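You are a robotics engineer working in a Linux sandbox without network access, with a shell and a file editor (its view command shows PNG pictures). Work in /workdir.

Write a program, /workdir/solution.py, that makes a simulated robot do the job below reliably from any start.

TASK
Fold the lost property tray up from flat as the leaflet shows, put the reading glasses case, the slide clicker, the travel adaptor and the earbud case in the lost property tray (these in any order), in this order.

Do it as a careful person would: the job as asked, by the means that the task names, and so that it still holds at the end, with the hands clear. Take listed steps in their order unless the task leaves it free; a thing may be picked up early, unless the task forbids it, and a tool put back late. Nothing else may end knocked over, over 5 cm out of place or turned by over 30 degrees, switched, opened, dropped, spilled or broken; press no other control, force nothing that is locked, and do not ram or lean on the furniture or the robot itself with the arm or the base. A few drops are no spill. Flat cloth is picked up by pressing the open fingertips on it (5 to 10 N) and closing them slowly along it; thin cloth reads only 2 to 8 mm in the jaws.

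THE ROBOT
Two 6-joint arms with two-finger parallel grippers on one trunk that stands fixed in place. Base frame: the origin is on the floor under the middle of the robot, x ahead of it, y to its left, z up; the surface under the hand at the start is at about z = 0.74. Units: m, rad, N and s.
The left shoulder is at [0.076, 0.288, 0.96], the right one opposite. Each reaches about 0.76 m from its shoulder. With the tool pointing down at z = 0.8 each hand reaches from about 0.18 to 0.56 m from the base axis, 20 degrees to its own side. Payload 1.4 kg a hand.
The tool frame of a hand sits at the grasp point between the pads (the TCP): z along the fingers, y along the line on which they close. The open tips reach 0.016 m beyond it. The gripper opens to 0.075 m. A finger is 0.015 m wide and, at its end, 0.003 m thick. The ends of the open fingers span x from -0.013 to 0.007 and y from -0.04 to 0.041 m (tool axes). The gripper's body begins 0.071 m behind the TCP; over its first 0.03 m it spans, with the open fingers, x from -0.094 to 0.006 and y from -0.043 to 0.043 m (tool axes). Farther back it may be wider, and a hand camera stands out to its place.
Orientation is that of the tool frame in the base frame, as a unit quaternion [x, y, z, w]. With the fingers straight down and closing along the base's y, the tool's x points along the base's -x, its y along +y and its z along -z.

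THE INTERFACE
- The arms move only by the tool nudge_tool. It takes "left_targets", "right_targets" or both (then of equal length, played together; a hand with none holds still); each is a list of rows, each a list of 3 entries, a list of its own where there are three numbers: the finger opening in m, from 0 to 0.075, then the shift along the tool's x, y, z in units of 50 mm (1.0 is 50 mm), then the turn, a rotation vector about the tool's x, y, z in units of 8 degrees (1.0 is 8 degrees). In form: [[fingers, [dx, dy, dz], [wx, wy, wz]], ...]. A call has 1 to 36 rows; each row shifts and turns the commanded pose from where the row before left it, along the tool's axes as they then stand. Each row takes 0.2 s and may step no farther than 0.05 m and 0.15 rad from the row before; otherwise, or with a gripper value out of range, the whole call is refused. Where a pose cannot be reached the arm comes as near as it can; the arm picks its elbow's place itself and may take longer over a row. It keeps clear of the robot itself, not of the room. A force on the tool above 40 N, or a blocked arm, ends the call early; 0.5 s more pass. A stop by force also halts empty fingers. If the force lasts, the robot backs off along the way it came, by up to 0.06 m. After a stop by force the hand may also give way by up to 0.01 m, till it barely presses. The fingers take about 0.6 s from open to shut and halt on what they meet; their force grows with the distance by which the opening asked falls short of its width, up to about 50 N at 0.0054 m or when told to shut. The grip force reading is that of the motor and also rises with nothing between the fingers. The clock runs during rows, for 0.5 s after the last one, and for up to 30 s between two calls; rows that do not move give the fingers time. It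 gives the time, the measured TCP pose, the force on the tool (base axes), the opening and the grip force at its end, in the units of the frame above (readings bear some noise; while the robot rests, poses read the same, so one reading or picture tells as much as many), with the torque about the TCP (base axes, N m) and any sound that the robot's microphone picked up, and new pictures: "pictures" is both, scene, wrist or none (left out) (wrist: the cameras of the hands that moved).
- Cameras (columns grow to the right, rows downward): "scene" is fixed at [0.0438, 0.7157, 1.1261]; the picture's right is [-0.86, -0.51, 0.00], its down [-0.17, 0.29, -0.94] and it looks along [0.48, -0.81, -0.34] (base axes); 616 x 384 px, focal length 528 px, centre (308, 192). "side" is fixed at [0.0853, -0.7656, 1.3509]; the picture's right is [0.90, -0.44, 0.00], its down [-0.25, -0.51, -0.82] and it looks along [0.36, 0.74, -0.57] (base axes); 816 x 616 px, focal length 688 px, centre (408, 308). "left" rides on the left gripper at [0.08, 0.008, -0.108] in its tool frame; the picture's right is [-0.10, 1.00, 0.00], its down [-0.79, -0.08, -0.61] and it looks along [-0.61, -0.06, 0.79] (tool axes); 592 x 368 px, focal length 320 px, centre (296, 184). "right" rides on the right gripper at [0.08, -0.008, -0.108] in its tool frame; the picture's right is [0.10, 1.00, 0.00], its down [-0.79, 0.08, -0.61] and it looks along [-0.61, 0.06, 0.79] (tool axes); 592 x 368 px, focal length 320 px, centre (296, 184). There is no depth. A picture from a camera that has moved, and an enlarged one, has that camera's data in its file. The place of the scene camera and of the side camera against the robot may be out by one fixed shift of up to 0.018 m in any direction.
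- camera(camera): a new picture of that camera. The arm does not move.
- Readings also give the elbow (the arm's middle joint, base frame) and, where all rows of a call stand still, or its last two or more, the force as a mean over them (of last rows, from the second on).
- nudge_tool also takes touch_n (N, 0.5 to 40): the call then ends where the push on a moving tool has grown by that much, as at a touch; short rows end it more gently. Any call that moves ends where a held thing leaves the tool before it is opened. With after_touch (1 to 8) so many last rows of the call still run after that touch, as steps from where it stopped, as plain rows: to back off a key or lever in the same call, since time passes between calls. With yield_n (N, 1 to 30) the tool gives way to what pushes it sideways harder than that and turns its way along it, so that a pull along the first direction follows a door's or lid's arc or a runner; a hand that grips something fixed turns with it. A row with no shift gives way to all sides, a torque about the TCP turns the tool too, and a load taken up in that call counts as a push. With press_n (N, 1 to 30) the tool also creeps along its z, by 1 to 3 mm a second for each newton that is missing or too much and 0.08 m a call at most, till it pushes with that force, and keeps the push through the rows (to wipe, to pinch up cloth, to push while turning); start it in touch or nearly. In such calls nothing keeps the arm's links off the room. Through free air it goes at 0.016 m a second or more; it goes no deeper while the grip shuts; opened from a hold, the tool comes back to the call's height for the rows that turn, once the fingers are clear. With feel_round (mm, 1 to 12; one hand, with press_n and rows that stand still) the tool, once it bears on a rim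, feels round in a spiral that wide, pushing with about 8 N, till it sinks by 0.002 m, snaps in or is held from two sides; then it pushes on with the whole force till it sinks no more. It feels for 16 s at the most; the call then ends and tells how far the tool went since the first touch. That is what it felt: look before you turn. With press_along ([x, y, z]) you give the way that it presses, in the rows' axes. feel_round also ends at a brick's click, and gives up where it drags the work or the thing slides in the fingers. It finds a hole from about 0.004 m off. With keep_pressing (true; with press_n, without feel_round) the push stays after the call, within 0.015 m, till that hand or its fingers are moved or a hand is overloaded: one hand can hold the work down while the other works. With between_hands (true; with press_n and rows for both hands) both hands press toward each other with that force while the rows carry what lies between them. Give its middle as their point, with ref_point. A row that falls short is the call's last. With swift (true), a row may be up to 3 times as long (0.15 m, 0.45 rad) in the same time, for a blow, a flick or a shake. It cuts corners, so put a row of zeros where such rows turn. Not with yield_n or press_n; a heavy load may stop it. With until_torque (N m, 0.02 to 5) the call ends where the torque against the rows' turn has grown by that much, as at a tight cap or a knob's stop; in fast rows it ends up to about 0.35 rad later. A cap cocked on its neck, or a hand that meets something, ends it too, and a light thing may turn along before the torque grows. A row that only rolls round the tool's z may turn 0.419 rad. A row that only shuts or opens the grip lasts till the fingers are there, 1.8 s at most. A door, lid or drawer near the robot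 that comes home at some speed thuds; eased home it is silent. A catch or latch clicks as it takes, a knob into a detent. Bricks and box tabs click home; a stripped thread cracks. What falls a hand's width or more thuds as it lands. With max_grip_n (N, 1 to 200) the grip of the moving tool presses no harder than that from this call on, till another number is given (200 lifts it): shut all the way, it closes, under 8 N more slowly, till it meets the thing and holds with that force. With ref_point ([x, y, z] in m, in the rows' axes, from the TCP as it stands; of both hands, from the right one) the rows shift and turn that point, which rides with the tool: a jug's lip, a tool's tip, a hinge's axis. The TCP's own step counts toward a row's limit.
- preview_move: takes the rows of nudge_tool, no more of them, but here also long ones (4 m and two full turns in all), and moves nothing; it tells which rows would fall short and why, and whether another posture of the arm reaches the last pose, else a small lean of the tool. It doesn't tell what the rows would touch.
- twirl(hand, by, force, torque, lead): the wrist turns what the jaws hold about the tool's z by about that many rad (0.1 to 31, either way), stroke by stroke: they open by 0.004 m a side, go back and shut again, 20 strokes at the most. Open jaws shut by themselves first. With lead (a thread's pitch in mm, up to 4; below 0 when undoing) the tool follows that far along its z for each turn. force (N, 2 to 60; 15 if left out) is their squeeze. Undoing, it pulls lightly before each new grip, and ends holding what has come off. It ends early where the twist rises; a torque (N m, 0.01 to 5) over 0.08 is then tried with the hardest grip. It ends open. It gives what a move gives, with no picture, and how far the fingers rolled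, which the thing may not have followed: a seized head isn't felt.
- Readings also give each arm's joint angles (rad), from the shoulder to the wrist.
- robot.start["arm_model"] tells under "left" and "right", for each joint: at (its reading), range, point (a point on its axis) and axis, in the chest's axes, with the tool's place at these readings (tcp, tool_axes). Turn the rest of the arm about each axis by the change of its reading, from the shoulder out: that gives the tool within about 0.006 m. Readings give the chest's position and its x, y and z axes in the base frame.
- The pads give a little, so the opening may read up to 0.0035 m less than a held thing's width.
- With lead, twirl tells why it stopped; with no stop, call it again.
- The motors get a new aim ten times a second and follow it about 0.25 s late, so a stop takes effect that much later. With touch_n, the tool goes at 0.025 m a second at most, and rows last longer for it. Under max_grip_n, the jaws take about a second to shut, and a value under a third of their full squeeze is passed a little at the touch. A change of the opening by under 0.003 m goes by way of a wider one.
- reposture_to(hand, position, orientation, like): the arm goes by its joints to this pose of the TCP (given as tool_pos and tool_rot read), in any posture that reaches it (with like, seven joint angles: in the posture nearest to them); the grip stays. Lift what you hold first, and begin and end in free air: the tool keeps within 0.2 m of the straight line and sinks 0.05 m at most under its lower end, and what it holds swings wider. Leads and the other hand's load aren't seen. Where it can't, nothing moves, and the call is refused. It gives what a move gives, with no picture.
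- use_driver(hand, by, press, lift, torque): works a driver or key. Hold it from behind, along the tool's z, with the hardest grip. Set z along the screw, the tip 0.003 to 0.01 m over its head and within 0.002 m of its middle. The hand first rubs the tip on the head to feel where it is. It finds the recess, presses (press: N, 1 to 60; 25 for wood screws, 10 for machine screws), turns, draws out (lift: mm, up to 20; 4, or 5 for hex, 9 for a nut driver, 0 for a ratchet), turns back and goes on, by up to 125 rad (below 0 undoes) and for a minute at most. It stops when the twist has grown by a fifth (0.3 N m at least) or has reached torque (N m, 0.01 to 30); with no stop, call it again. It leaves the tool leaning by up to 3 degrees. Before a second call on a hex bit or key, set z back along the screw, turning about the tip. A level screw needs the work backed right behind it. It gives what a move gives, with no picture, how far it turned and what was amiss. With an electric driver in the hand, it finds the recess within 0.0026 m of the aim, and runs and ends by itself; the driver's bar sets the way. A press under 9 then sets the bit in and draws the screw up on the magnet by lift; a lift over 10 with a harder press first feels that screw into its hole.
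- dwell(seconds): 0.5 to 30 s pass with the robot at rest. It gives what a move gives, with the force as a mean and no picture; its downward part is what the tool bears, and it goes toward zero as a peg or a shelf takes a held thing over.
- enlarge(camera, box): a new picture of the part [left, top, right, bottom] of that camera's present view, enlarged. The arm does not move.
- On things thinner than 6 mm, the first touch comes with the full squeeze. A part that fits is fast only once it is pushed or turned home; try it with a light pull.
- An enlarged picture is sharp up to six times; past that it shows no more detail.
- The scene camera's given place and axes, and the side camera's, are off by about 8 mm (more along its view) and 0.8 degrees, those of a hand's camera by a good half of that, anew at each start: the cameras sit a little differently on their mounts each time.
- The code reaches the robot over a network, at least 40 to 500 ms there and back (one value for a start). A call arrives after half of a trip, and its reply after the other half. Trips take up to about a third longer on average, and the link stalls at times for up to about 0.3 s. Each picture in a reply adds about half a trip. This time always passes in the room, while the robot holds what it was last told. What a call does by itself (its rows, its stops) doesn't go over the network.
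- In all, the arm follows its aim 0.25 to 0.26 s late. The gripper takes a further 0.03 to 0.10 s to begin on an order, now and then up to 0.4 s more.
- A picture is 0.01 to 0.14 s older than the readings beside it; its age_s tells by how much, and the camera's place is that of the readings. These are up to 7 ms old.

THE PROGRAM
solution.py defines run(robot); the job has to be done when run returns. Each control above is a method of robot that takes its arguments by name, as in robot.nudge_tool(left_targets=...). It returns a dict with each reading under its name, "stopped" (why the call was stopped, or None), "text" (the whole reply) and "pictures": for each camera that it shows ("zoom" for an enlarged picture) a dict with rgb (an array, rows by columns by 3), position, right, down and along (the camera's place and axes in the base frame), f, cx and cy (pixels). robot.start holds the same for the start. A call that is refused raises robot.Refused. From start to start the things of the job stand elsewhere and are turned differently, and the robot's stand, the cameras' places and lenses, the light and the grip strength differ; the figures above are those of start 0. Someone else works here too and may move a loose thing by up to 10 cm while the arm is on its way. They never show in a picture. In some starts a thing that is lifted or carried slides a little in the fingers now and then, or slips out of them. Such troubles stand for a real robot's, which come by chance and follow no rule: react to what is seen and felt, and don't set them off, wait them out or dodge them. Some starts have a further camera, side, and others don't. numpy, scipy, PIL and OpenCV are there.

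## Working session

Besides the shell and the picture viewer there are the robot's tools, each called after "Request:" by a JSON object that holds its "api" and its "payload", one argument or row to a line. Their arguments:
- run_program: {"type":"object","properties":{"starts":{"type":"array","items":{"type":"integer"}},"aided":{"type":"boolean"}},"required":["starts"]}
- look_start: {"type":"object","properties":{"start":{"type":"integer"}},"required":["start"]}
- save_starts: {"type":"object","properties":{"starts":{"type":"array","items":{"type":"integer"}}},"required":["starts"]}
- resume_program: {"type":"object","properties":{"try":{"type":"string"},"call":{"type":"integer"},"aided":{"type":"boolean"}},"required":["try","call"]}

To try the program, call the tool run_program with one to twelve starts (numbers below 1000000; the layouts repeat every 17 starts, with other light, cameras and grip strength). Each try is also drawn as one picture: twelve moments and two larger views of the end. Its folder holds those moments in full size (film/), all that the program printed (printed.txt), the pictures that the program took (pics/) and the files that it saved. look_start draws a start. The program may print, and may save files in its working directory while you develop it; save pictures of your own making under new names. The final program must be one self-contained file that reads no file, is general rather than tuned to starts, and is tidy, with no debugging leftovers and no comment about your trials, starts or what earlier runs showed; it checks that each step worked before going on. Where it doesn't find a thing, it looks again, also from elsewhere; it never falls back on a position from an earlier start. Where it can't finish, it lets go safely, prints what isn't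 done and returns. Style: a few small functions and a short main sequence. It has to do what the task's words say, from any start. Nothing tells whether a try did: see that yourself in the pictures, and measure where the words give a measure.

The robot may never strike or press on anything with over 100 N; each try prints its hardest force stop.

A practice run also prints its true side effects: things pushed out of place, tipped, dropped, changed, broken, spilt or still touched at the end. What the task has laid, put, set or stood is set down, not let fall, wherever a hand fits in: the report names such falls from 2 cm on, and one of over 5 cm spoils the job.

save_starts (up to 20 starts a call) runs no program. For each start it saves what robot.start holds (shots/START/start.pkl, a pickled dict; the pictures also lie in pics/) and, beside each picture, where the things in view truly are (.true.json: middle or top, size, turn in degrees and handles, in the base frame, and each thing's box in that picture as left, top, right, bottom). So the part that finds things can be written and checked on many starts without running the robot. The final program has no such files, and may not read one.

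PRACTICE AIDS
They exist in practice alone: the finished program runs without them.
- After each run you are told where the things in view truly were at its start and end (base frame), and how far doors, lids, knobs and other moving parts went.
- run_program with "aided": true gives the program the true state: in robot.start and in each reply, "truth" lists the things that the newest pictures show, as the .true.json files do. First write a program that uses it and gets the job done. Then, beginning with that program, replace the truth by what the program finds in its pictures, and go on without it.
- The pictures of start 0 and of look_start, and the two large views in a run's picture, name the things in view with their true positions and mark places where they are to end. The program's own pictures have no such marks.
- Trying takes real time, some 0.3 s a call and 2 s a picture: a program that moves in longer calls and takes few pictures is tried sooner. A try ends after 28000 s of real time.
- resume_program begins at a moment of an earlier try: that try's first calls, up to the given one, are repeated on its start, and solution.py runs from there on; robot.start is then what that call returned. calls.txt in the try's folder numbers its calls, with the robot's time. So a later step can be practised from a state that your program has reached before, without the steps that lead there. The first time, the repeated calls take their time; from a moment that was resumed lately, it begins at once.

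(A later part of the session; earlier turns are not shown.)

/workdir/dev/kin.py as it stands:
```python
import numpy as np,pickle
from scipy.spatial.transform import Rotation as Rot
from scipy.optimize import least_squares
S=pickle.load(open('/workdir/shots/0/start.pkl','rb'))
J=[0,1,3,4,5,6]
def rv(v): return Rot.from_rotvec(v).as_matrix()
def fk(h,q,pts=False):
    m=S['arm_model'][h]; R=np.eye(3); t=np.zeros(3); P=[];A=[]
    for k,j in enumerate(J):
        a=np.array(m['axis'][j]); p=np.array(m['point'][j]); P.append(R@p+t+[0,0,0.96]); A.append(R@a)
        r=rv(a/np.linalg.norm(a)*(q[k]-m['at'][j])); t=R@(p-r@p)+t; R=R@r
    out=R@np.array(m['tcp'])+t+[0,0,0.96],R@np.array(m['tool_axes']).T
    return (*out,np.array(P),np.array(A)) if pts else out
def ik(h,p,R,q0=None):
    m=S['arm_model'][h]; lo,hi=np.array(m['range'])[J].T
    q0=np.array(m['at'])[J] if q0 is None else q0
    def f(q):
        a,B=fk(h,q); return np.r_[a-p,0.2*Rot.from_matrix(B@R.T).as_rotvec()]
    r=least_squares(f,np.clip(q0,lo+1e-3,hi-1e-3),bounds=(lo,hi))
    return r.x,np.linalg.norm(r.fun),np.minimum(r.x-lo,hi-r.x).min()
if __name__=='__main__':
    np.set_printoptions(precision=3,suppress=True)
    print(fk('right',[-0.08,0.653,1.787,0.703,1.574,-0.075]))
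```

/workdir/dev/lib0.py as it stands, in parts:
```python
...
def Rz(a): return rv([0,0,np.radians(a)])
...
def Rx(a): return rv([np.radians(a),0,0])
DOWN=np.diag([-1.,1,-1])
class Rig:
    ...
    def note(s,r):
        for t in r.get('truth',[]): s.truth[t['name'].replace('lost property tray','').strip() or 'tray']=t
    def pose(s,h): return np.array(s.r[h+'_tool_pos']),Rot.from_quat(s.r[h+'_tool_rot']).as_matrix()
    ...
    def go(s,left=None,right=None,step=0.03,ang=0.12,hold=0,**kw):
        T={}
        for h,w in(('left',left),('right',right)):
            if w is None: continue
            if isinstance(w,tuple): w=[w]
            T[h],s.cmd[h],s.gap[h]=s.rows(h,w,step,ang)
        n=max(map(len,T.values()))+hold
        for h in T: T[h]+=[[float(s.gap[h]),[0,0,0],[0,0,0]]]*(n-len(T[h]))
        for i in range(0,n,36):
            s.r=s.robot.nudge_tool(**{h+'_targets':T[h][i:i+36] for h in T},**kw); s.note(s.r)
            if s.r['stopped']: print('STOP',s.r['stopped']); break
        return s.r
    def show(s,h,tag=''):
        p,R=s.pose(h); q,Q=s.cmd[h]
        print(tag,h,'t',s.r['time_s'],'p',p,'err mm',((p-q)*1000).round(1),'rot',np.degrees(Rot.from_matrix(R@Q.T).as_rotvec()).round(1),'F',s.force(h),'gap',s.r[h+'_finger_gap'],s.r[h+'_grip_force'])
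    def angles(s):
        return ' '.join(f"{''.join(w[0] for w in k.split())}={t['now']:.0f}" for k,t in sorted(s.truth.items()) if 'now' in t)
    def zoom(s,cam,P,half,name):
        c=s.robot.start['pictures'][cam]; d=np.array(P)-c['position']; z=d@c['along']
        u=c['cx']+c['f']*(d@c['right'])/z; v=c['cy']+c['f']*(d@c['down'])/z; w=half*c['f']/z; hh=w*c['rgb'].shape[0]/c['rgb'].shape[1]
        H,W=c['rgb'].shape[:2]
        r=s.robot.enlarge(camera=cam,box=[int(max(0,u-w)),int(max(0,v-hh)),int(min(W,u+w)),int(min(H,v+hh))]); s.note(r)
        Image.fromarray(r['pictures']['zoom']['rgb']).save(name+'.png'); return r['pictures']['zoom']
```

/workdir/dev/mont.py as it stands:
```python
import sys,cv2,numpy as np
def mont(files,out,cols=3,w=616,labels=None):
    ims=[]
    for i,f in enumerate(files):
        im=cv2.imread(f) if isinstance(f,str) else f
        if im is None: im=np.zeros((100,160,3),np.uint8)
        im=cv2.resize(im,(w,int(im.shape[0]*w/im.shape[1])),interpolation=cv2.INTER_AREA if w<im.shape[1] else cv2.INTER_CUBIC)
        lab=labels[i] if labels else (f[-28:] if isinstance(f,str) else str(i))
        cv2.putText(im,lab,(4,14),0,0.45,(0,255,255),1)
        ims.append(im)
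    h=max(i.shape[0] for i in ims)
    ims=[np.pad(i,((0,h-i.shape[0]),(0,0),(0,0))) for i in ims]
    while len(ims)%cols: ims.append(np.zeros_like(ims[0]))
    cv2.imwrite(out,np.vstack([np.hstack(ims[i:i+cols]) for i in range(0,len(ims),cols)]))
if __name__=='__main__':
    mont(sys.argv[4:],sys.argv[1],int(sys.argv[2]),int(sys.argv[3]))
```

View /workdir/dev/m1.png

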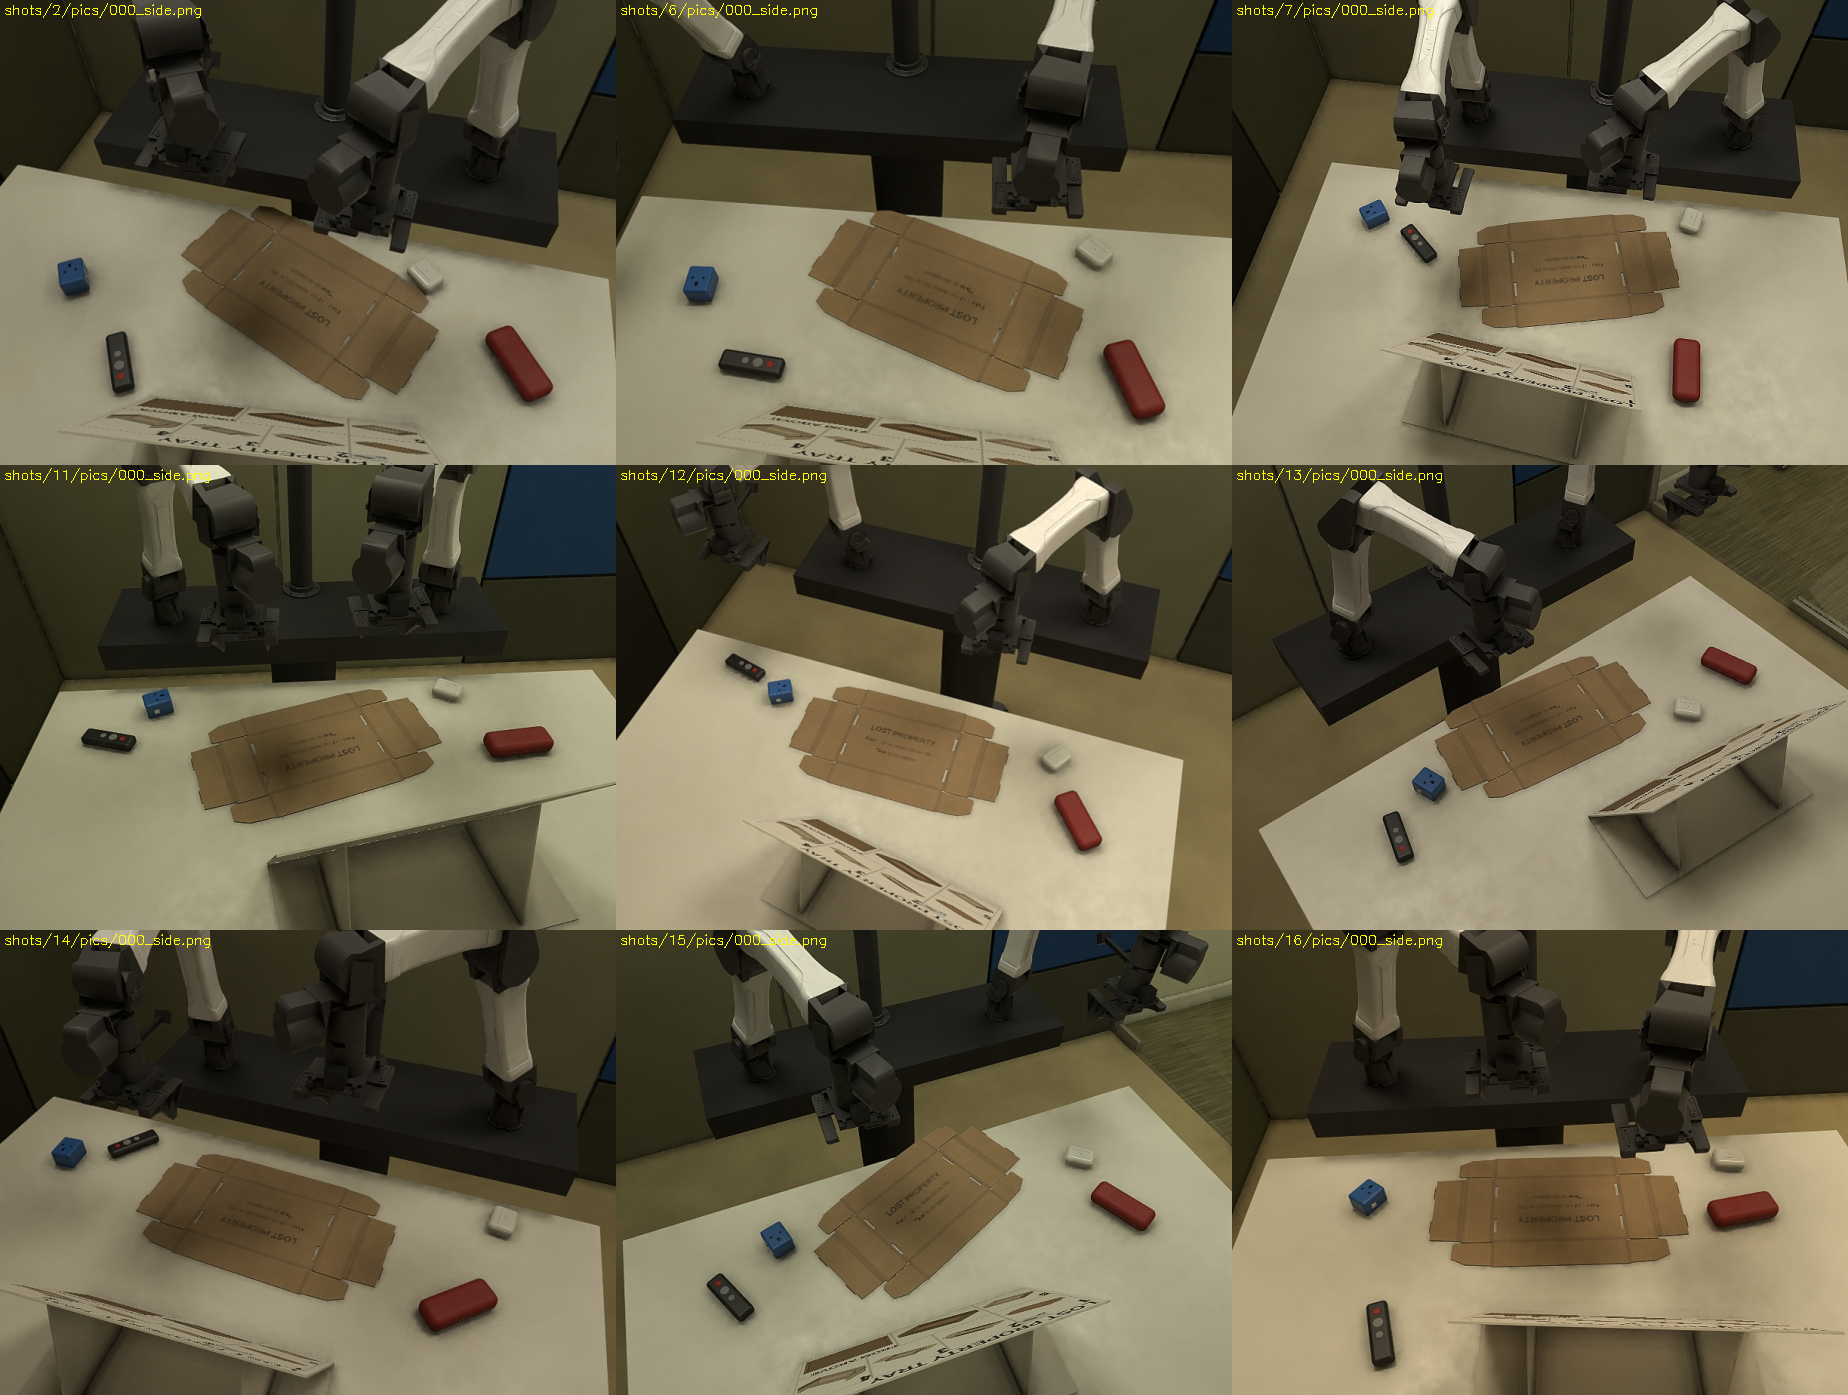

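```bash
cd /workdir; cat >> dev/lib0.py <<'E'
    def frame(s):
        t=s.truth['tray']; psi=(t['yaw']%180)-90
        s.psi=psi; s.c=np.array([*t['centre'][:2],0.74]); s.Q=Rz(psi); return s.c,s.Q
    def W(s,x,y,z): return s.c+s.Q@np.array([x,y,z])
    def tip(s,x,y,z,R,gap=None,off=(0,0,0.016)):
        R=s.Q@R
        return (s.W(x,y,z)-R@np.array(off),R,gap)
    def look(s,cam='scene'):
        r=s.robot.camera(camera=cam); s.note(r); return r['pictures'][cam]
E
cat > dev/e2.py <<'E'
def run(robot):
    g=Rig(robot); g.frame()
    g.go(left=g.tip(0,0.08,0.15,DOWN,0.0),right=g.tip(0.15,-0.07,0.15,DOWN,0.0))
    g.go(left=g.tip(0,0.08,0.02,DOWN),right=g.tip(0.15,-0.07,0.02,DOWN),hold=2); g.show('left'); g.show('right')
    for z in (0.01,0.005,0,-0.005,-0.01,-0.015):
        g.go(left=g.tip(0,0.08,z,DOWN),right=g.tip(0.15,-0.07,z,DOWN),hold=3); g.show('left',z); g.show('right')
    g.go(right=g.tip(0.15,-0.07,-0.003,DOWN),hold=2)
    g.zoom('scene',g.W(0.1,-0.07,0.02),0.1,'z0')
    for x in (0.14,0.13,0.125):
        g.go(right=g.tip(x,-0.07,-0.003,DOWN),hold=2,step=0.005); g.show('right',x); print(g.angles(),g.truth['tray']['centre'])
    g.zoom('scene',g.W(0.1,-0.07,0.02),0.1,'z1')
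    for x,z in ((0.125,0.005),(0.124,0.01),(0.12,0.018),(0.11,0.025),(0.095,0.03),(0.082,0.03)):
        g.go(right=g.tip(x,-0.07,z,DOWN),hold=2,step=0.005); g.show('right',(x,z)); print(g.angles(),g.truth['tray']['centre'])
        if z==0.018: g.zoom('scene',g.W(0.1,-0.07,0.02),0.1,'z2')
    g.zoom('scene',g.W(0.1,-0.07,0.02),0.1,'z3')
    g.go(right=g.tip(0.135,-0.07,0.03,DOWN),hold=2,step=0.01); print(g.angles())
    for i in range(3):
        g.note(robot.dwell(seconds=4)); print(g.angles())
    g.zoom('scene',g.W(0.1,-0.07,0.02),0.1,'z4')
E
cat dev/lib0.py dev/e2.py > solution.py
```

```text
(no output)
```

Request:
{"api": "run_program", "payload": {
  "starts": [4],
  "aided": true
}}

```text
start 4: the program ran to its end; ended at 44 s after 27 calls; force stops 0; side effects: lost tray is still touched; picture: runs/004_start4/film.png
truly, at the start (base frame, m): lost property tray middle [0.401, -0.001, 0.741], turned 97.0 degrees; reading glasses case middle [0.439, 0.33, 0.756], turned -54.0 degrees; lost property tray inside top [0.397, -0.002, 0.743], turned 97.0 degrees; slide clicker middle [0.426, -0.485, 0.75], turned 120.0 degrees; travel adaptor middle [0.309, -0.352, 0.759], turned -102.0 degrees; earbud case middle [0.292, 0.314, 0.752], turned 23.0 degrees; lost property tray right back ear middle [0.282, 0.14, 0.741], turned to 0.0 degrees (shut 90.0, open 0.0); lost property tray right outer wall middle [0.384, 0.148, 0.741], turned to 0.0 degrees (shut 90.0, open 0.0); lost property tray right wall top middle [0.38, 0.177, 0.741], turned to 0.0 degrees (shut 90.0, open 0.0); lost property tray right inner wall middle [0.377, 0.207, 0.741], turned to 0.0 degrees (shut 90.0, open 0.0); lost property tray back wall middle [0.299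, -0.013, 0.741], turned to 0.0 degrees (shut 90.0, open 0.0); lost property tray right front ear middle [0.485, 0.164, 0.741], turned to 0.0 degrees (shut 90.0, open 0.0); lost property tray left back ear middle [0.318, -0.166, 0.741], turned to 0.0 degrees (shut 90.0, open 0.0); lost property tray front wall middle [0.504, 0.011, 0.741], turned to 0.0 degrees (shut 90.0, open 0.0); lost property tray left wall top middle [0.422, -0.18, 0.741], turned to 0.0 degrees (shut 90.0, open 0.0); lost property tray left outer wall middle [0.419, -0.15, 0.741], turned to 0.0 degrees (shut 90.0, open 0.0)
truly, at the end (base frame, m): lost property tray middle [0.401, -0.001, 0.741], turned 97.0 degrees; reading glasses case middle [0.439, 0.33, 0.756], turned -54.0 degrees; lost property tray inside top [0.397, -0.002, 0.743], turned 97.0 degrees; slide clicker middle [0.426, -0.485, 0.75], turned 120.0 degrees; travel adaptor middle [0.309, -0.352, 0.759], turned -102.0 degrees; earbud case middle [0.292, 0.314, 0.752], turned 23.0 degrees; lost property tray right outer wall middle [0.384, 0.148, 0.741], turned to 0.0 degrees (shut 90.0, open 0.0); lost property tray right wall top middle [0.38, 0.177, 0.742], turned to -0.0 degrees (shut 90.0, open 0.0); lost property tray left outer wall middle [0.419, -0.15, 0.741], turned to 0.0 degrees (shut 90.0, open 0.0); lost property tray right front ear middle [0.485, 0.164, 0.741], turned to 0.0 degrees (shut 90.0, open 0.0); lost property tray left wall top middle [0.422, -0.18, 0.742], turned to -0.0 degrees (shut 90.0, open 0.0); lost property tray right inner wall middle [0.377, 0.207, 0.742], turned to -0.0 degrees (shut 90.0, open 0.0); lost property tray right back ear middle [0.282, 0.14, 0.741], turned to 0.0 degrees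 (shut 90.0, open 0.0); lost property tray front wall middle [0.504, 0.011, 0.741], turned to 0.0 degrees (shut 90.0, open 0.0); lost property tray left inner wall middle [0.426, -0.209, 0.742], turned to -0.0 degrees (shut 90.0, open 0.0); lost property tray back wall middle [0.299, -0.013, 0.741], turned to 0.0 degrees (shut 90.0, open 0.0)
truly, parts that move: lost property tray right back ear turns from 90 (shut) to 0 (open) degrees: 0 at the start, 0 to 0 on the way, 0 at the end; lost property tray right outer wall turns from 90 (shut) to 0 (open) degrees: 0 at the start, 0 to 0 on the way, 0 at the end; lost property tray right wall top turns from 90 (shut) to 0 (open) degrees: 0 at the start, 0 to 0 on the way, -0 at the end; lost property tray right inner wall turns from 90 (shut) to 0 (open) degrees: 0 at the start, 0 to 0 on the way, -0 at the end; lost property tray back wall turns from 90 (shut) to 0 (open) degrees: 0 at the start, 0 to 0 on the way, 0 at the end; lost property tray right front ear turns from 90 (shut) to 0 (open) degrees: 0 at the start, 0 to 0 on the way, 0 at the end; lost property tray left back ear turns from 90 (shut) to 0 (open) degrees: 0 at the start, 0 to 0 on the way, -0 at the end; lost property tray front wall turns from 90 (shut) to 0 (open) degrees: 0 at the start, 0 to 0 on the way, 0 at the end
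.7] rot [ 0.5 -0.5 -3.2] F [-0.4 -0.8  0.6] gap 0.0002 46.2
0.14 right t 15.3 p [ 0.4182 -0.1149  0.8064] err mm [-130.3  -61.5   53.4] rot [ 0.1  0.2 -3.2] F [ 2.5  1.7 -1.2] gap 0.0002 45.5
bw=0 fw=0 lbe=-0 lfe=-0 liw=-0 low=-0 lwt=-0 rbe=0 rfe=0 riw=-0 row=0 rwt=-0 [0.401, -0.001, 0.741]
0.13 right t 16.7 p [ 0.4073 -0.1155  0.8046] err mm [-131.3  -60.9   51.6] rot [ 0.1  0.4 -3.2] F [ 2.3  0.4 -0.2] gap 0.0002 46.4
bw=0 fw=0 lbe=-0 lfe=-0 liw=-0 low=0 lwt=-0 rbe=0 rfe=0 riw=-0 row=0 rwt=-0 [0.401, -0.001, 0.741]
0.125 right t 17.9 p [ 0.4025 -0.1158  0.8059] err mm [-131.1  -60.6   52.9] rot [ 0.1  0.2 -3.2] F [ 1.9 -0.3 -0.6] gap 0.0002 46.8
bw=0 fw=0 lbe=-0 lfe=-0 liw=-0 low=0 lwt=-0 rbe=0 rfe=0 riw=-0 row=0 rwt=-0 [0.401, -0.001, 0.741]
(0.125, 0.005) right t 19.6 p [ 0.4017 -0.1156  0.8119] err mm [-131.9  -60.4   50.9] rot [ 0.2  0.1 -3.3] F [-4.5 -4.2 -0.4] gap 0.0002 45.9
bw=0 fw=0 lbe=-0 lfe=-0 liw=-0 low=0 lwt=-0 rbe=0 rfe=0 riw=-0 row=0 rwt=-0 [0.401, -0.001, 0.741]
(0.124, 0.01) right t 21.0 p [ 0.4013 -0.1159  0.8167] err mm [-131.3  -60.5   50.7] rot [ 0.2  0.  -3.2] F [ 1.3  0.3 -0.7] gap 0.0002 46.2
bw=0 fw=0 lbe=-0 lfe=-0 liw=-0 low=0 lwt=-0 rbe=0 rfe=0 riw=-0 row=0 rwt=-0 [0.401, -0.001, 0.741]
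(0.12, 0.018) right t 22.4 p [ 0.3994 -0.1152  0.8274] err mm [-129.2  -59.3   53.4] rot [ 0.4 -0.4 -3.2] F [ 2.   0.4 -0.9] gap 0.0002 46.4
bw=0 fw=0 lbe=-0 lfe=-0 liw=-0 low=0 lwt=-0 rbe=0 rfe=0 riw=-0 row=0 rwt=-0 [0.401, -0.001, 0.741]
(0.11, 0.025) right t 24.3 p [ 0.3901 -0.1173  0.8337] err mm [-128.6  -60.2   52.7] rot [ 0.4 -0.2 -3.2] F [ 2.4  0.4 -0.1] gap 0.0002 46.2
bw=0 fw=0 lbe=-0 lfe=-0 liw=-0 low=0 lwt=-0 rbe=0 rfe=0 riw=-0 row=0 rwt=-0 [0.401, -0.001, 0.741]
(0.095, 0.03) right t 26.1 p [ 0.3723 -0.1175  0.8387] err mm [-131.5  -58.6   52.7] rot [ 0.1  0.2 -3.2] F [ 2.5  0.  -0.5] gap 0.0002 45.5
bw=0 fw=0 lbe=-0 lfe=-0 liw=-0 low=0 lwt=-0 rbe=0 rfe=0 riw=-0 row=0 rwt=-0 [0.401, -0.001, 0.741]
(0.082, 0.03) right t 27.7 p [ 0.3594 -0.1178  0.8387] err mm [-131.5  -57.3   52.7] rot [ 0.1  0.2 -3.2] F [ 2.3  0.4 -1. ] gap 0.0002 45.8
bw=0 fw=0 lbe=-0 lfe=-0 liw=-0 low=0 lwt=-0 rbe=0 rfe=0 riw=-0 row=0 rwt=-0 [0.401, -0.001, 0.741]
bw=0 fw=0 lbe=-0 lfe=-0 liw=-0 low=0 lwt=-0 rbe=0 rfe=0 riw=-0 row=0 rwt=-0
bw=0 fw=0 lbe=-0 lfe=-0 liw=-0 low=0 lwt=-0 rbe=0 rfe=0 riw=-0 row=0 rwt=-0
bw=0 fw=0 lbe=-0 lfe=-0 liw=-0 low=0 lwt=-0 rbe=0 rfe=0 riw=-0 row=0 rwt=-0
bw=0 fw=0 lbe=-0 lfe=-0 liw=-0 low=0 lwt=-0 rbe=0 rfe=0 riw=-0 row=0 rwt=-0
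```

```bash
cd /workdir; head -16 runs/004_start4/printed.txt | cut -c1-250; python3 dev/mont.py dev/m1.png 2 616 runs/004_start4/film/0[25]*.png
```

```text
 left t 3.8 p [0.3933 0.0783 0.7791] err mm [ 2.  -0.1  3.1] rot [-0.1 -0.4  0.1] F [ 1.2 -1.1  0.1] gap 0.0001 43.3
 right t 3.8 p [ 0.4292 -0.114   0.8341] err mm [-129.2  -61.8   58.1] rot [ 0.4 -0.4 -3.3] F [-0.3 -0.3 -0.8] gap 0.0002 45.6
0.01 left t 5.2 p [0.3931 0.0778 0.7701] err mm [ 1.8 -0.6  4.1] rot [-0.1 -0.5  0.1] F [-0.4 -0.8  1. ] gap 0.0001 43.2
 right t 5.2 p [ 0.43   -0.1142  0.828 ] err mm [-128.4  -62.    62. ] rot [ 0.5 -0.7 -3.3] F [0.9 0.3 0.1] gap 0.0002 46.2
0.005 left t 6.7 p [0.3924 0.0781 0.765 ] err mm [ 1.1 -0.3  4. ] rot [ 0.  -0.2  0.1] F [-0.6  0.5  0.7] gap 0.0001 43.4
 right t 6.7 p [ 0.4287 -0.1139  0.8209] err mm [-129.7  -61.7   59.9] rot [ 0.4 -0.6 -3.2] F [-0.2 -0.6  0.8] gap 0.0002 46.0
0 left t 8.1 p [0.3929 0.0779 0.761 ] err mm [ 1.6 -0.5  5. ] rot [-0.1 -0.5  0.1] F [ 0.1 -0.1  0.1] gap 0.0001 43.6
 right t 8.1 p [ 0.429  -0.1134  0.8163] err mm [-129.4  -61.2   60.3] rot [ 0.4 -0.6 -3.2] F [ 0.4 -0.7  1.2] gap 0.0002 46.3
-0.005 left t 9.5 p [0.3934 0.0777 0.7602] err mm [ 2.1 -0.7  9.2] rot [-0.2 -0.5  0.1] F [-0.1 -0.5  2.6] gap 0.0001 43.0
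 right t 9.5 p [ 0.4281 -0.113   0.8112] err mm [-130.3  -60.8   60.2] rot [ 0.4 -0.6 -3.2] F [-0.8 -0.1  0.8] gap 0.0002 45.9
-0.01 left t 10.9 p [0.3933 0.0773 0.7597] err mm [ 2.  -1.1 13.7] rot [-0.2 -0.6  0.1] F [-0.5  0.1  5.6] gap 0.0001 43.2
 right t 10.9 p [ 0.4291 -0.1123  0.8056] err mm [-129.3  -60.1   59.6] rot [ 0.5 -0.5 -3.1] F [-0.2  0.4  2.6] gap 0.0002 45.9
-0.015 left t 12.3 p [0.393  0.0772 0.7592] err mm [ 1.7 -1.2 18.2] rot [-0.2 -0.5  0.1] F [-2.9  1.9  8.1] gap 0.0001 43.5
 right t 12.3 p [ 0.4284 -0.1124  0.8007] err mm [-130.   -60.2   59.7] rot [ 0.5 -0.5 -3.2] F [-0.4 -0.8  0.6] gap 0.0002 46.2
0.14 right t 15.3 p [ 0.4182 -0.1149  0.8064] err mm [-130.3  -61.5   53.4] rot [ 0.1  0.2 -3.2] F [ 2.5  1.7 -1.2] gap 0.0002 45.5
bw=0 fw=0 lbe=-0 lfe=-0 liw=-0 low=-0 lwt=-0 rbe=0 rfe=0 riw=-0 row=0 rwt=-0 [0.401, -0.001, 0.741]
```

View /workdir/dev/m1.png

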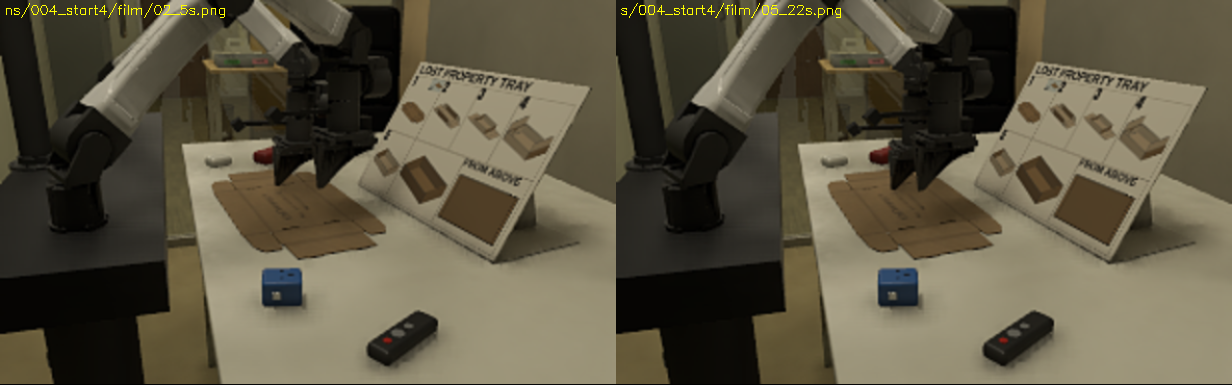

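```bash
cd /workdir; python3 - <<'E'
s=open('dev/lib0.py').read()
s=s.replace("DOWN=np.diag","""LOG=open('log.txt','w')
def print(*a): LOG.write(' '.join(map(str,a))+'\\n'); LOG.flush()
DOWN=np.diag""")
s=s.replace("            if s.r['stopped']:","""            ex=[l for l in s.r['text'].split('\\n') if not l.startswith(('time_s','left_','right_','chest','left joints','right joints'))]
            if ex: print('TXT',ex)
            if s.r['stopped']:""")
open('dev/lib0.py','w').write(s)
E
cat > dev/e3.py <<'E'
def run(robot):
    g=Rig(robot); g.frame()
    g.go(left=g.tip(0,0.08,0.15,DOWN,0.0),right=g.tip(0.15,-0.07,0.15,DOWN,0.0)); g.show('left'); g.show('right'); print(list(g.r.keys()))
    for h in ('left','right'): g.cmd[h]=g.pose(h)
    g.go(left=g.tip(0,0.25,0.15,DOWN,0.0))
    g.go(right=g.tip(0.15,-0.07,0.15,DOWN,0.0));  g.show('right')
    g.cmd['right']=g.pose('right')
    g.go(right=g.tip(0,-0.07,0.1,DOWN,0.0));  g.show('right')
    for name,R in (('down',DOWN),('yaw',Rz(-80)@DOWN),('yaw+',Rz(45)@DOWN),('tilt',Rx(-25)@DOWN)):
        rows,_,_=g.rows('left',[g.tip(0,0.25,0.1,R)],1,1)
        p,Q,_=g.tip(0,0.25,0.1,R); g.go(left=(p,Q,None))
        rows,_,_=g.rows('left',[g.tip(0,-0.05,0.1,R)],0.01,1)
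        print(name,robot.preview_move(left_targets=rows)['text'])
E
cat dev/lib0.py dev/e3.py > solution.py
```

```text
(no output)
```

Request:
{"api": "run_program", "payload": {
  "starts": [4],
  "aided": true
}}

```text
start 4: the program ran to its end; ended at 18 s after 12 calls; force stops 0; side effects: none; picture: runs/005_start4/film.png
truly, at the start (base frame, m): lost property tray middle [0.401, -0.001, 0.741], turned 97.0 degrees; reading glasses case middle [0.439, 0.33, 0.756], turned -54.0 degrees; lost property tray inside top [0.397, -0.002, 0.743], turned 97.0 degrees; slide clicker middle [0.426, -0.485, 0.75], turned 120.0 degrees; travel adaptor middle [0.309, -0.352, 0.759], turned -102.0 degrees; earbud case middle [0.292, 0.314, 0.752], turned 23.0 degrees; lost property tray right back ear middle [0.282, 0.14, 0.741], turned to 0.0 degrees (shut 90.0, open 0.0); lost property tray right outer wall middle [0.384, 0.148, 0.741], turned to 0.0 degrees (shut 90.0, open 0.0); lost property tray right wall top middle [0.38, 0.177, 0.741], turned to 0.0 degrees (shut 90.0, open 0.0); lost property tray right inner wall middle [0.377, 0.207, 0.741], turned to 0.0 degrees (shut 90.0, open 0.0); lost property tray back wall middle [0.299, -0.013, 0.741], turned to 0.0 degrees (shut 90.0, open 0.0); lost property tray right front ear middle [0.485, 0.164, 0.741], turned to 0.0 degrees (shut 90.0, open 0.0); lost property tray left back ear middle [0.318, -0.166, 0.741], turned to 0.0 degrees (shut 90.0, open 0.0); lost property tray front wall middle [0.504, 0.011, 0.741], turned to 0.0 degrees (shut 90.0, open 0.0); lost property tray left wall top middle [0.422, -0.18, 0.741], turned to 0.0 degrees (shut 90.0, open 0.0); lost property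 tray left outer wall middle [0.419, -0.15, 0.741], turned to 0.0 degrees (shut 90.0, open 0.0)
truly, at the end (base frame, m): lost property tray middle [0.401, -0.001, 0.741], turned 97.0 degrees; reading glasses case middle [0.439, 0.33, 0.756], turned -54.0 degrees; lost property tray inside top [0.397, -0.002, 0.743], turned 97.0 degrees; slide clicker middle [0.426, -0.485, 0.75], turned 120.0 degrees; travel adaptor middle [0.309, -0.352, 0.759], turned -102.0 degrees; earbud case middle [0.292, 0.314, 0.752], turned 23.0 degrees; lost property tray right inner wall middle [0.377, 0.207, 0.741], turned to 0.0 degrees (shut 90.0, open 0.0); lost property tray right wall top middle [0.38, 0.177, 0.741], turned to 0.0 degrees (shut 90.0, open 0.0); lost property tray left outer wall middle [0.419, -0.15, 0.741], turned to 0.0 degrees (shut 90.0, open 0.0); lost property tray right outer wall middle [0.384, 0.148, 0.741], turned to 0.0 degrees (shut 90.0, open 0.0); lost property tray left wall top middle [0.422, -0.18, 0.741], turned to 0.0 degrees (shut 90.0, open 0.0); lost property tray left back ear middle [0.318, -0.166, 0.741], turned to 0.0 degrees (shut 90.0, open 0.0); lost property tray left front ear middle [0.521, -0.143, 0.741], turned to 0.0 degrees (shut 90.0, open 0.0); lost property tray back wall middle [0.299, -0.013, 0.741], turned to 0.0 degrees (shut 90.0, open 0.0); lost property tray front wall middle [0.504, 0.011, 0.741], turned to 0.0 degrees (shut 90.0, open 0.0); lost property tray left inner wall middle [0.426, -0.209, 0.741], turned to 0.0 degrees (shut 90.0, open 0.0)
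truly, parts that move: lost property tray right back ear turns from 90 (shut) to 0 (open) degrees: 0 at the start, 0 to 0 on the way, 0 at the end; lost property tray right outer wall turns from 90 (shut) to 0 (open) degrees: 0 at the start, 0 to 0 on the way, 0 at the end; lost property tray right wall top turns from 90 (shut) to 0 (open) degrees: 0 at the start, 0 to 0 on the way, 0 at the end; lost property tray right inner wall turns from 90 (shut) to 0 (open) degrees: 0 at the start, 0 to 0 on the way, 0 at the end; lost property tray back wall turns from 90 (shut) to 0 (open) degrees: 0 at the start, 0 to 0 on the way, 0 at the end; lost property tray right front ear turns from 90 (shut) to 0 (open) degrees: 0 at the start, 0 to 0 on the way, 0 at the end; lost property tray left back ear turns from 90 (shut) to 0 (open) degrees: 0 at the start, 0 to 0 on the way, 0 at the end; lost property tray front wall turns from 90 (shut) to 0 (open) degrees: 0 at the start, 0 to 0 on the way, 0 at the end
```

```bash
cd /workdir; cat $(ls -d runs/* | tail -1)/log.txt | cut -c1-700
```

```text
TXT ['right hand out of reach, approached as far as the arm can: row 6 (row 6: joint 4 at its end (1 is at the shoulder); short by 0.006 m and 0.0 rad)']
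 left t 1.8 p [0.3887 0.0788 0.9059] err mm [-2.6  0.4 -0.1] rot [-0.1 -0.5 -0.3] F [-0.6 -0.6 -0.1] gap 0.0001 43.1
 right t 1.8 p [ 0.4272 -0.1119  0.9641] err mm [-131.2  -59.7   58.1] rot [ 0.6 -1.1 -3.7] F [-11.8  -5.9  -5.6] gap 0.0338 0.0
['stopped', 'text', 'time_s', 'left_tool_pos', 'left_tool_rot', 'left_wrist_force', 'left_wrist_torque', 'left_finger_gap', 'left_grip_force', 'left_joint angles', 'left_elbow', 'right_tool_pos', 'right_tool_rot', 'right_wrist_force', 'right_wrist_torque', 'right_finger_gap', 'right_grip_force', 'right_joint angles', 'right_elbow', 'right hand out of reach, approached as far as the arm can', "left joints allow a turn about the tool's z of", "right joints allow a turn about the tool's z of", 'chest position', 'chest axes', 'truth', 'pictures']
TXT ['right hand out of reach, approached as far as the arm can: row 1 (row 1: joint 4 at its end (1 is at the shoulder); short by 0.018 m and 0.017 rad)']
 right t 5.0 p [ 0.4341 -0.1096  0.9584] err mm [-124.3  -57.4   52.4] rot [ 0.8 -1.4 -3.4] F [-3.2 -2.  -1.9] gap 0.0 46.2
 right t 6.4 p [ 0.4086 -0.0738  0.8601] err mm [-0.9 -3.3  4.1] rot [-0.   0.6  0.2] F [5.4 3.  1.3] gap 0.0 45.4
down left hand would fall short: row 19, 20, 21, 22, 23, 24, 25, 26, 27, 28, 29, 30 (row 19: the arm would meet the other arm; short by 0.01 m and 0.0 rad; no clear posture reaches the last pose from here)
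yaw left hand would fall short: row 16, 17, 18, 19, 20, 21, 22, 23, 24, 25, 26, 27, 28, 29, 30 (row 16: the arm would meet the other arm; short by 0.004 m and 0.0 rad; no clear posture reaches the last pose from here)
yaw+ left hand would fall short: row 22, 23, 24, 25, 26, 27, 28, 29, 30 (row 22: the arm would meet the other arm; short by 0.004 m and 0.0 rad; no clear posture reaches the last pose from here; it does with the tool turned by [-0.314, -0.419, 0.0] rad about the base axes)
tilt left hand would fall short: row 27, 28, 29, 30 (row 27: the arm would meet the other arm; short by 0.011 m and 0.0 rad; no clear posture reaches the last pose from here; it does with the tool turned by [-0.262, -0.035, 0.0] rad about the base axes)
```

```bash
cd /workdir; cat > dev/reach.py <<'E'
import sys; sys.path.insert(0,'dev')
from kin import *
DOWN=np.diag([-1.,1,-1])
def Rz(a): return rv([0,0,np.radians(a)])
def Ry(a): return rv([0,np.radians(a),0])
for name,R in(('down',DOWN),('yaw90',Rz(90)@DOWN),('out20',Ry(-20)@DOWN),('in20',Ry(20)@DOWN),('in40',Ry(40)@DOWN)):
    print(name,'r=',np.arange(0.1,0.66,0.05).round(2))
    for z in (1.05,1.0,0.95,0.9,0.85,0.8,0.756):
        o=[]
        for r in np.arange(0.1,0.66,0.05):
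            q,e,m=ik('right',np.array([0.06+r,-0.3,z]),R)
            o.append('  -  ' if e>1e-3 else f'{m:5.2f}')
        print(f'{z:5.3f}',' '.join(o))
E
python3 dev/reach.py
sed -i 's/right=g.tip(0.15,-0.07,0.15,DOWN,0.0))/right=g.tip(0.0,-0.09,0.1,DOWN,0.0))/; s/-0.07/-0.09/g' dev/e2.py; cat dev/lib0.py dev/e2.py > solution.py
```

```text
down r= [0.1  0.15 0.2  0.25 0.3  0.35 0.4  0.45 0.5  0.55 0.6  0.65]
1.050   -     -     -     -     -     -     -     -     -     -     -     -  
1.000  0.02  0.10  0.13  0.14  0.10  0.01   -     -     -     -     -     -  
0.950  0.21  0.29  0.33  0.33  0.30  0.22  0.08   -     -     -     -     -  
0.900  0.42  0.51  0.54  0.53  0.49  0.41  0.28  0.03   -     -     -     -  
0.850  0.38  0.54  0.72  0.74  0.68  0.59  0.46  0.25   -     -     -     -  
0.800  0.25  0.43  0.63  0.84  0.86  0.75  0.61  0.42   -     -     -     -  
0.756  0.18  0.37  0.58  0.80  1.01  0.89  0.74  0.54   -     -     -     -  
yaw90 r= [0.1  0.15 0.2  0.25 0.3  0.35 0.4  0.45 0.5  0.55 0.6  0.65]
1.050   -     -     -     -     -     -     -     -     -     -     -     -  
1.000   -    0.04  0.11  0.14  0.13  0.09   -     -     -     -     -     -  
0.950  0.12  0.23  0.31  0.34  0.33  0.29  0.20  0.05   -     -     -     -  
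0.900  0.32  0.45  0.52  0.54  0.53  0.48  0.39  0.25   -     -     -     -  
0.850  0.29  0.42  0.58  0.66  0.63  0.61  0.57  0.43  0.20   -     -     -  
0.800  0.14  0.29  0.47  0.66  0.63  0.61  0.60  0.59  0.38   -     -     -  
0.756  0.05  0.22  0.42  0.62  0.63  0.61  0.60  0.59  0.50   -     -     -  
out20 r= [0.1  0.15 0.2  0.25 0.3  0.35 0.4  0.45 0.5  0.55 0.6  0.65]
1.050  0.00  0.12  0.21  0.26  0.29  0.27  0.20  0.00   -     -     -     -  
1.000  0.15  0.29  0.39  0.46  0.49  0.48  0.43  0.32   -     -     -     -  
0.950  0.30  0.47  0.58  0.66  0.69  0.67  0.63  0.53  0.36   -     -     -  
0.900  0.40  0.47  0.59  0.73  0.89  0.87  0.82  0.72  0.58   -     -     -  
0.850  0.21  0.29  0.43  0.60  0.78  1.00  1.00  0.90  0.76  0.49   -     -  
0.800  0.02  0.14  0.31  0.49  0.69  0.91  1.15  1.06  0.91  0.68   -     -  
0.756   -    0.05  0.24  0.44  0.65  0.87  1.12  1.19  1.03  0.80   -     -  
in20 r= [0.1  0.15 0.2  0.25 0.3  0.35 0.4  0.45 0.5  0.55 0.6  0.65]
1.050   -     -     -     -     -     -     -     -     -     -     -     -  
1.000   -     -     -     -     -     -     -     -     -     -     -     -  
0.950  0.10  0.11  0.08  0.02   -     -     -     -     -     -     -     -  
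0.900  0.32  0.32  0.28  0.20  0.10   -     -     -     -     -     -     -  
0.850  0.56  0.53  0.47  0.38  0.26  0.10   -     -     -     -     -     -  
0.800  0.51  0.72  0.65  0.54  0.41  0.24   -     -     -     -     -     -  
0.756  0.48  0.70  0.81  0.68  0.53  0.35  0.07   -     -     -     -     -  
in40 r= [0.1  0.15 0.2  0.25 0.3  0.35 0.4  0.45 0.5  0.55 0.6  0.65]
1.050   -     -     -     -     -     -     -     -     -     -     -     -  
1.000   -     -     -     -     -     -     -     -     -     -     -     -  
0.950   -     -     -     -     -     -     -     -     -     -     -     -  
0.900  0.19  0.11  0.02   -     -     -     -     -     -     -     -     -  
0.850  0.39  0.29  0.17  0.03   -     -     -     -     -     -     -     -  
0.800  0.59  0.46  0.32  0.16   -     -     -     -     -     -     -     -  
0.756  0.74  0.58  0.43  0.26  0.04   -     -     -     -     -     -     -  
```

Request:
{"api": "run_program", "payload": {
  "starts": [4],
  "aided": true
}}

```text
start 4: the program ran to its end; ended at 44 s after 27 calls; force stops 0; side effects: none; picture: runs/006_start4/film.png
truly, at the start (base frame, m): lost property tray middle [0.401, -0.001, 0.741], turned 97.0 degrees; reading glasses case middle [0.439, 0.33, 0.756], turned -54.0 degrees; lost property tray inside top [0.397, -0.002, 0.743], turned 97.0 degrees; slide clicker middle [0.426, -0.485, 0.75], turned 120.0 degrees; travel adaptor middle [0.309, -0.352, 0.759], turned -102.0 degrees; earbud case middle [0.292, 0.314, 0.752], turned 23.0 degrees; lost property tray right back ear middle [0.282, 0.14, 0.741], turned to 0.0 degrees (shut 90.0, open 0.0); lost property tray right outer wall middle [0.384, 0.148, 0.741], turned to 0.0 degrees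 (shut 90.0, open 0.0); lost property tray right wall top middle [0.38, 0.177, 0.741], turned to 0.0 degrees (shut 90.0, open 0.0); lost property tray right inner wall middle [0.377, 0.207, 0.741], turned to 0.0 degrees (shut 90.0, open 0.0); lost property tray back wall middle [0.299, -0.013, 0.741], turned to 0.0 degrees (shut 90.0, open 0.0); lost property tray right front ear middle [0.485, 0.164, 0.741], turned to 0.0 degrees (shut 90.0, open 0.0); lost property tray left back ear middle [0.318, -0.166, 0.741], turned to 0.0 degrees (shut 90.0, open 0.0); lost property tray front wall middle [0.504, 0.011, 0.741], turned to 0.0 degrees (shut 90.0, open 0.0); lost property tray left wall top middle [0.422, -0.18, 0.741], turned to 0.0 degrees (shut 90.0, open 0.0); lost property tray left outer wall middle [0.419, -0.15, 0.741], turned to 0.0 degrees (shut 90.0, open 0.0)
truly, at the end (base frame, m): lost property tray middle [0.401, -0.001, 0.741], turned 97.0 degrees; reading glasses case middle [0.439, 0.33, 0.756], turned -54.0 degrees; lost property tray inside top [0.397, -0.002, 0.743], turned 97.0 degrees; slide clicker middle [0.426, -0.485, 0.75], turned 120.0 degrees; travel adaptor middle [0.309, -0.352, 0.759], turned -102.0 degrees; earbud case middle [0.292, 0.314, 0.752], turned 23.0 degrees; lost property tray right outer wall middle [0.384, 0.148, 0.741], turned to 0.0 degrees (shut 90.0, open 0.0); lost property tray right wall top middle [0.38, 0.177, 0.741], turned to 0.0 degrees (shut 90.0, open 0.0); lost property tray left front ear middle [0.521, -0.143, 0.741], turned to 0.0 degrees (shut 90.0, open 0.0); lost property tray right front ear middle [0.485, 0.164, 0.741], turned to 0.0 degrees (shut 90.0, open 0.0); lost property tray left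 outer wall middle [0.419, -0.15, 0.741], turned to 0.0 degrees (shut 90.0, open 0.0); lost property tray right inner wall middle [0.377, 0.207, 0.741], turned to 0.0 degrees (shut 90.0, open 0.0); lost property tray front wall middle [0.504, 0.011, 0.741], turned to 0.0 degrees (shut 90.0, open 0.0); lost property tray right back ear middle [0.282, 0.14, 0.741], turned to 0.0 degrees (shut 90.0, open 0.0); lost property tray left wall top middle [0.422, -0.18, 0.741], turned to 0.0 degrees (shut 90.0, open 0.0); lost property tray back wall middle [0.299, -0.013, 0.741], turned to 0.0 degrees (shut 90.0, open 0.0)
truly, parts that move: lost property tray right back ear turns from 90 (shut) to 0 (open) degrees: 0 at the start, 0 to 0 on the way, 0 at the end; lost property tray right outer wall turns from 90 (shut) to 0 (open) degrees: 0 at the start, 0 to 0 on the way, 0 at the end; lost property tray right wall top turns from 90 (shut) to 0 (open) degrees: 0 at the start, 0 to 0 on the way, 0 at the end; lost property tray right inner wall turns from 90 (shut) to 0 (open) degrees: 0 at the start, 0 to 0 on the way, 0 at the end; lost property tray back wall turns from 90 (shut) to 0 (open) degrees: 0 at the start, 0 to 0 on the way, 0 at the end; lost property tray right front ear turns from 90 (shut) to 0 (open) degrees: 0 at the start, 0 to 0 on the way, 0 at the end; lost property tray left back ear turns from 90 (shut) to 0 (open) degrees: 0 at the start, 0 to 0 on the way, 0 at the end; lost property tray front wall turns from 90 (shut) to 0 (open) degrees: 0 at the start, 0 to 0 on the way, 0 at the end
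```

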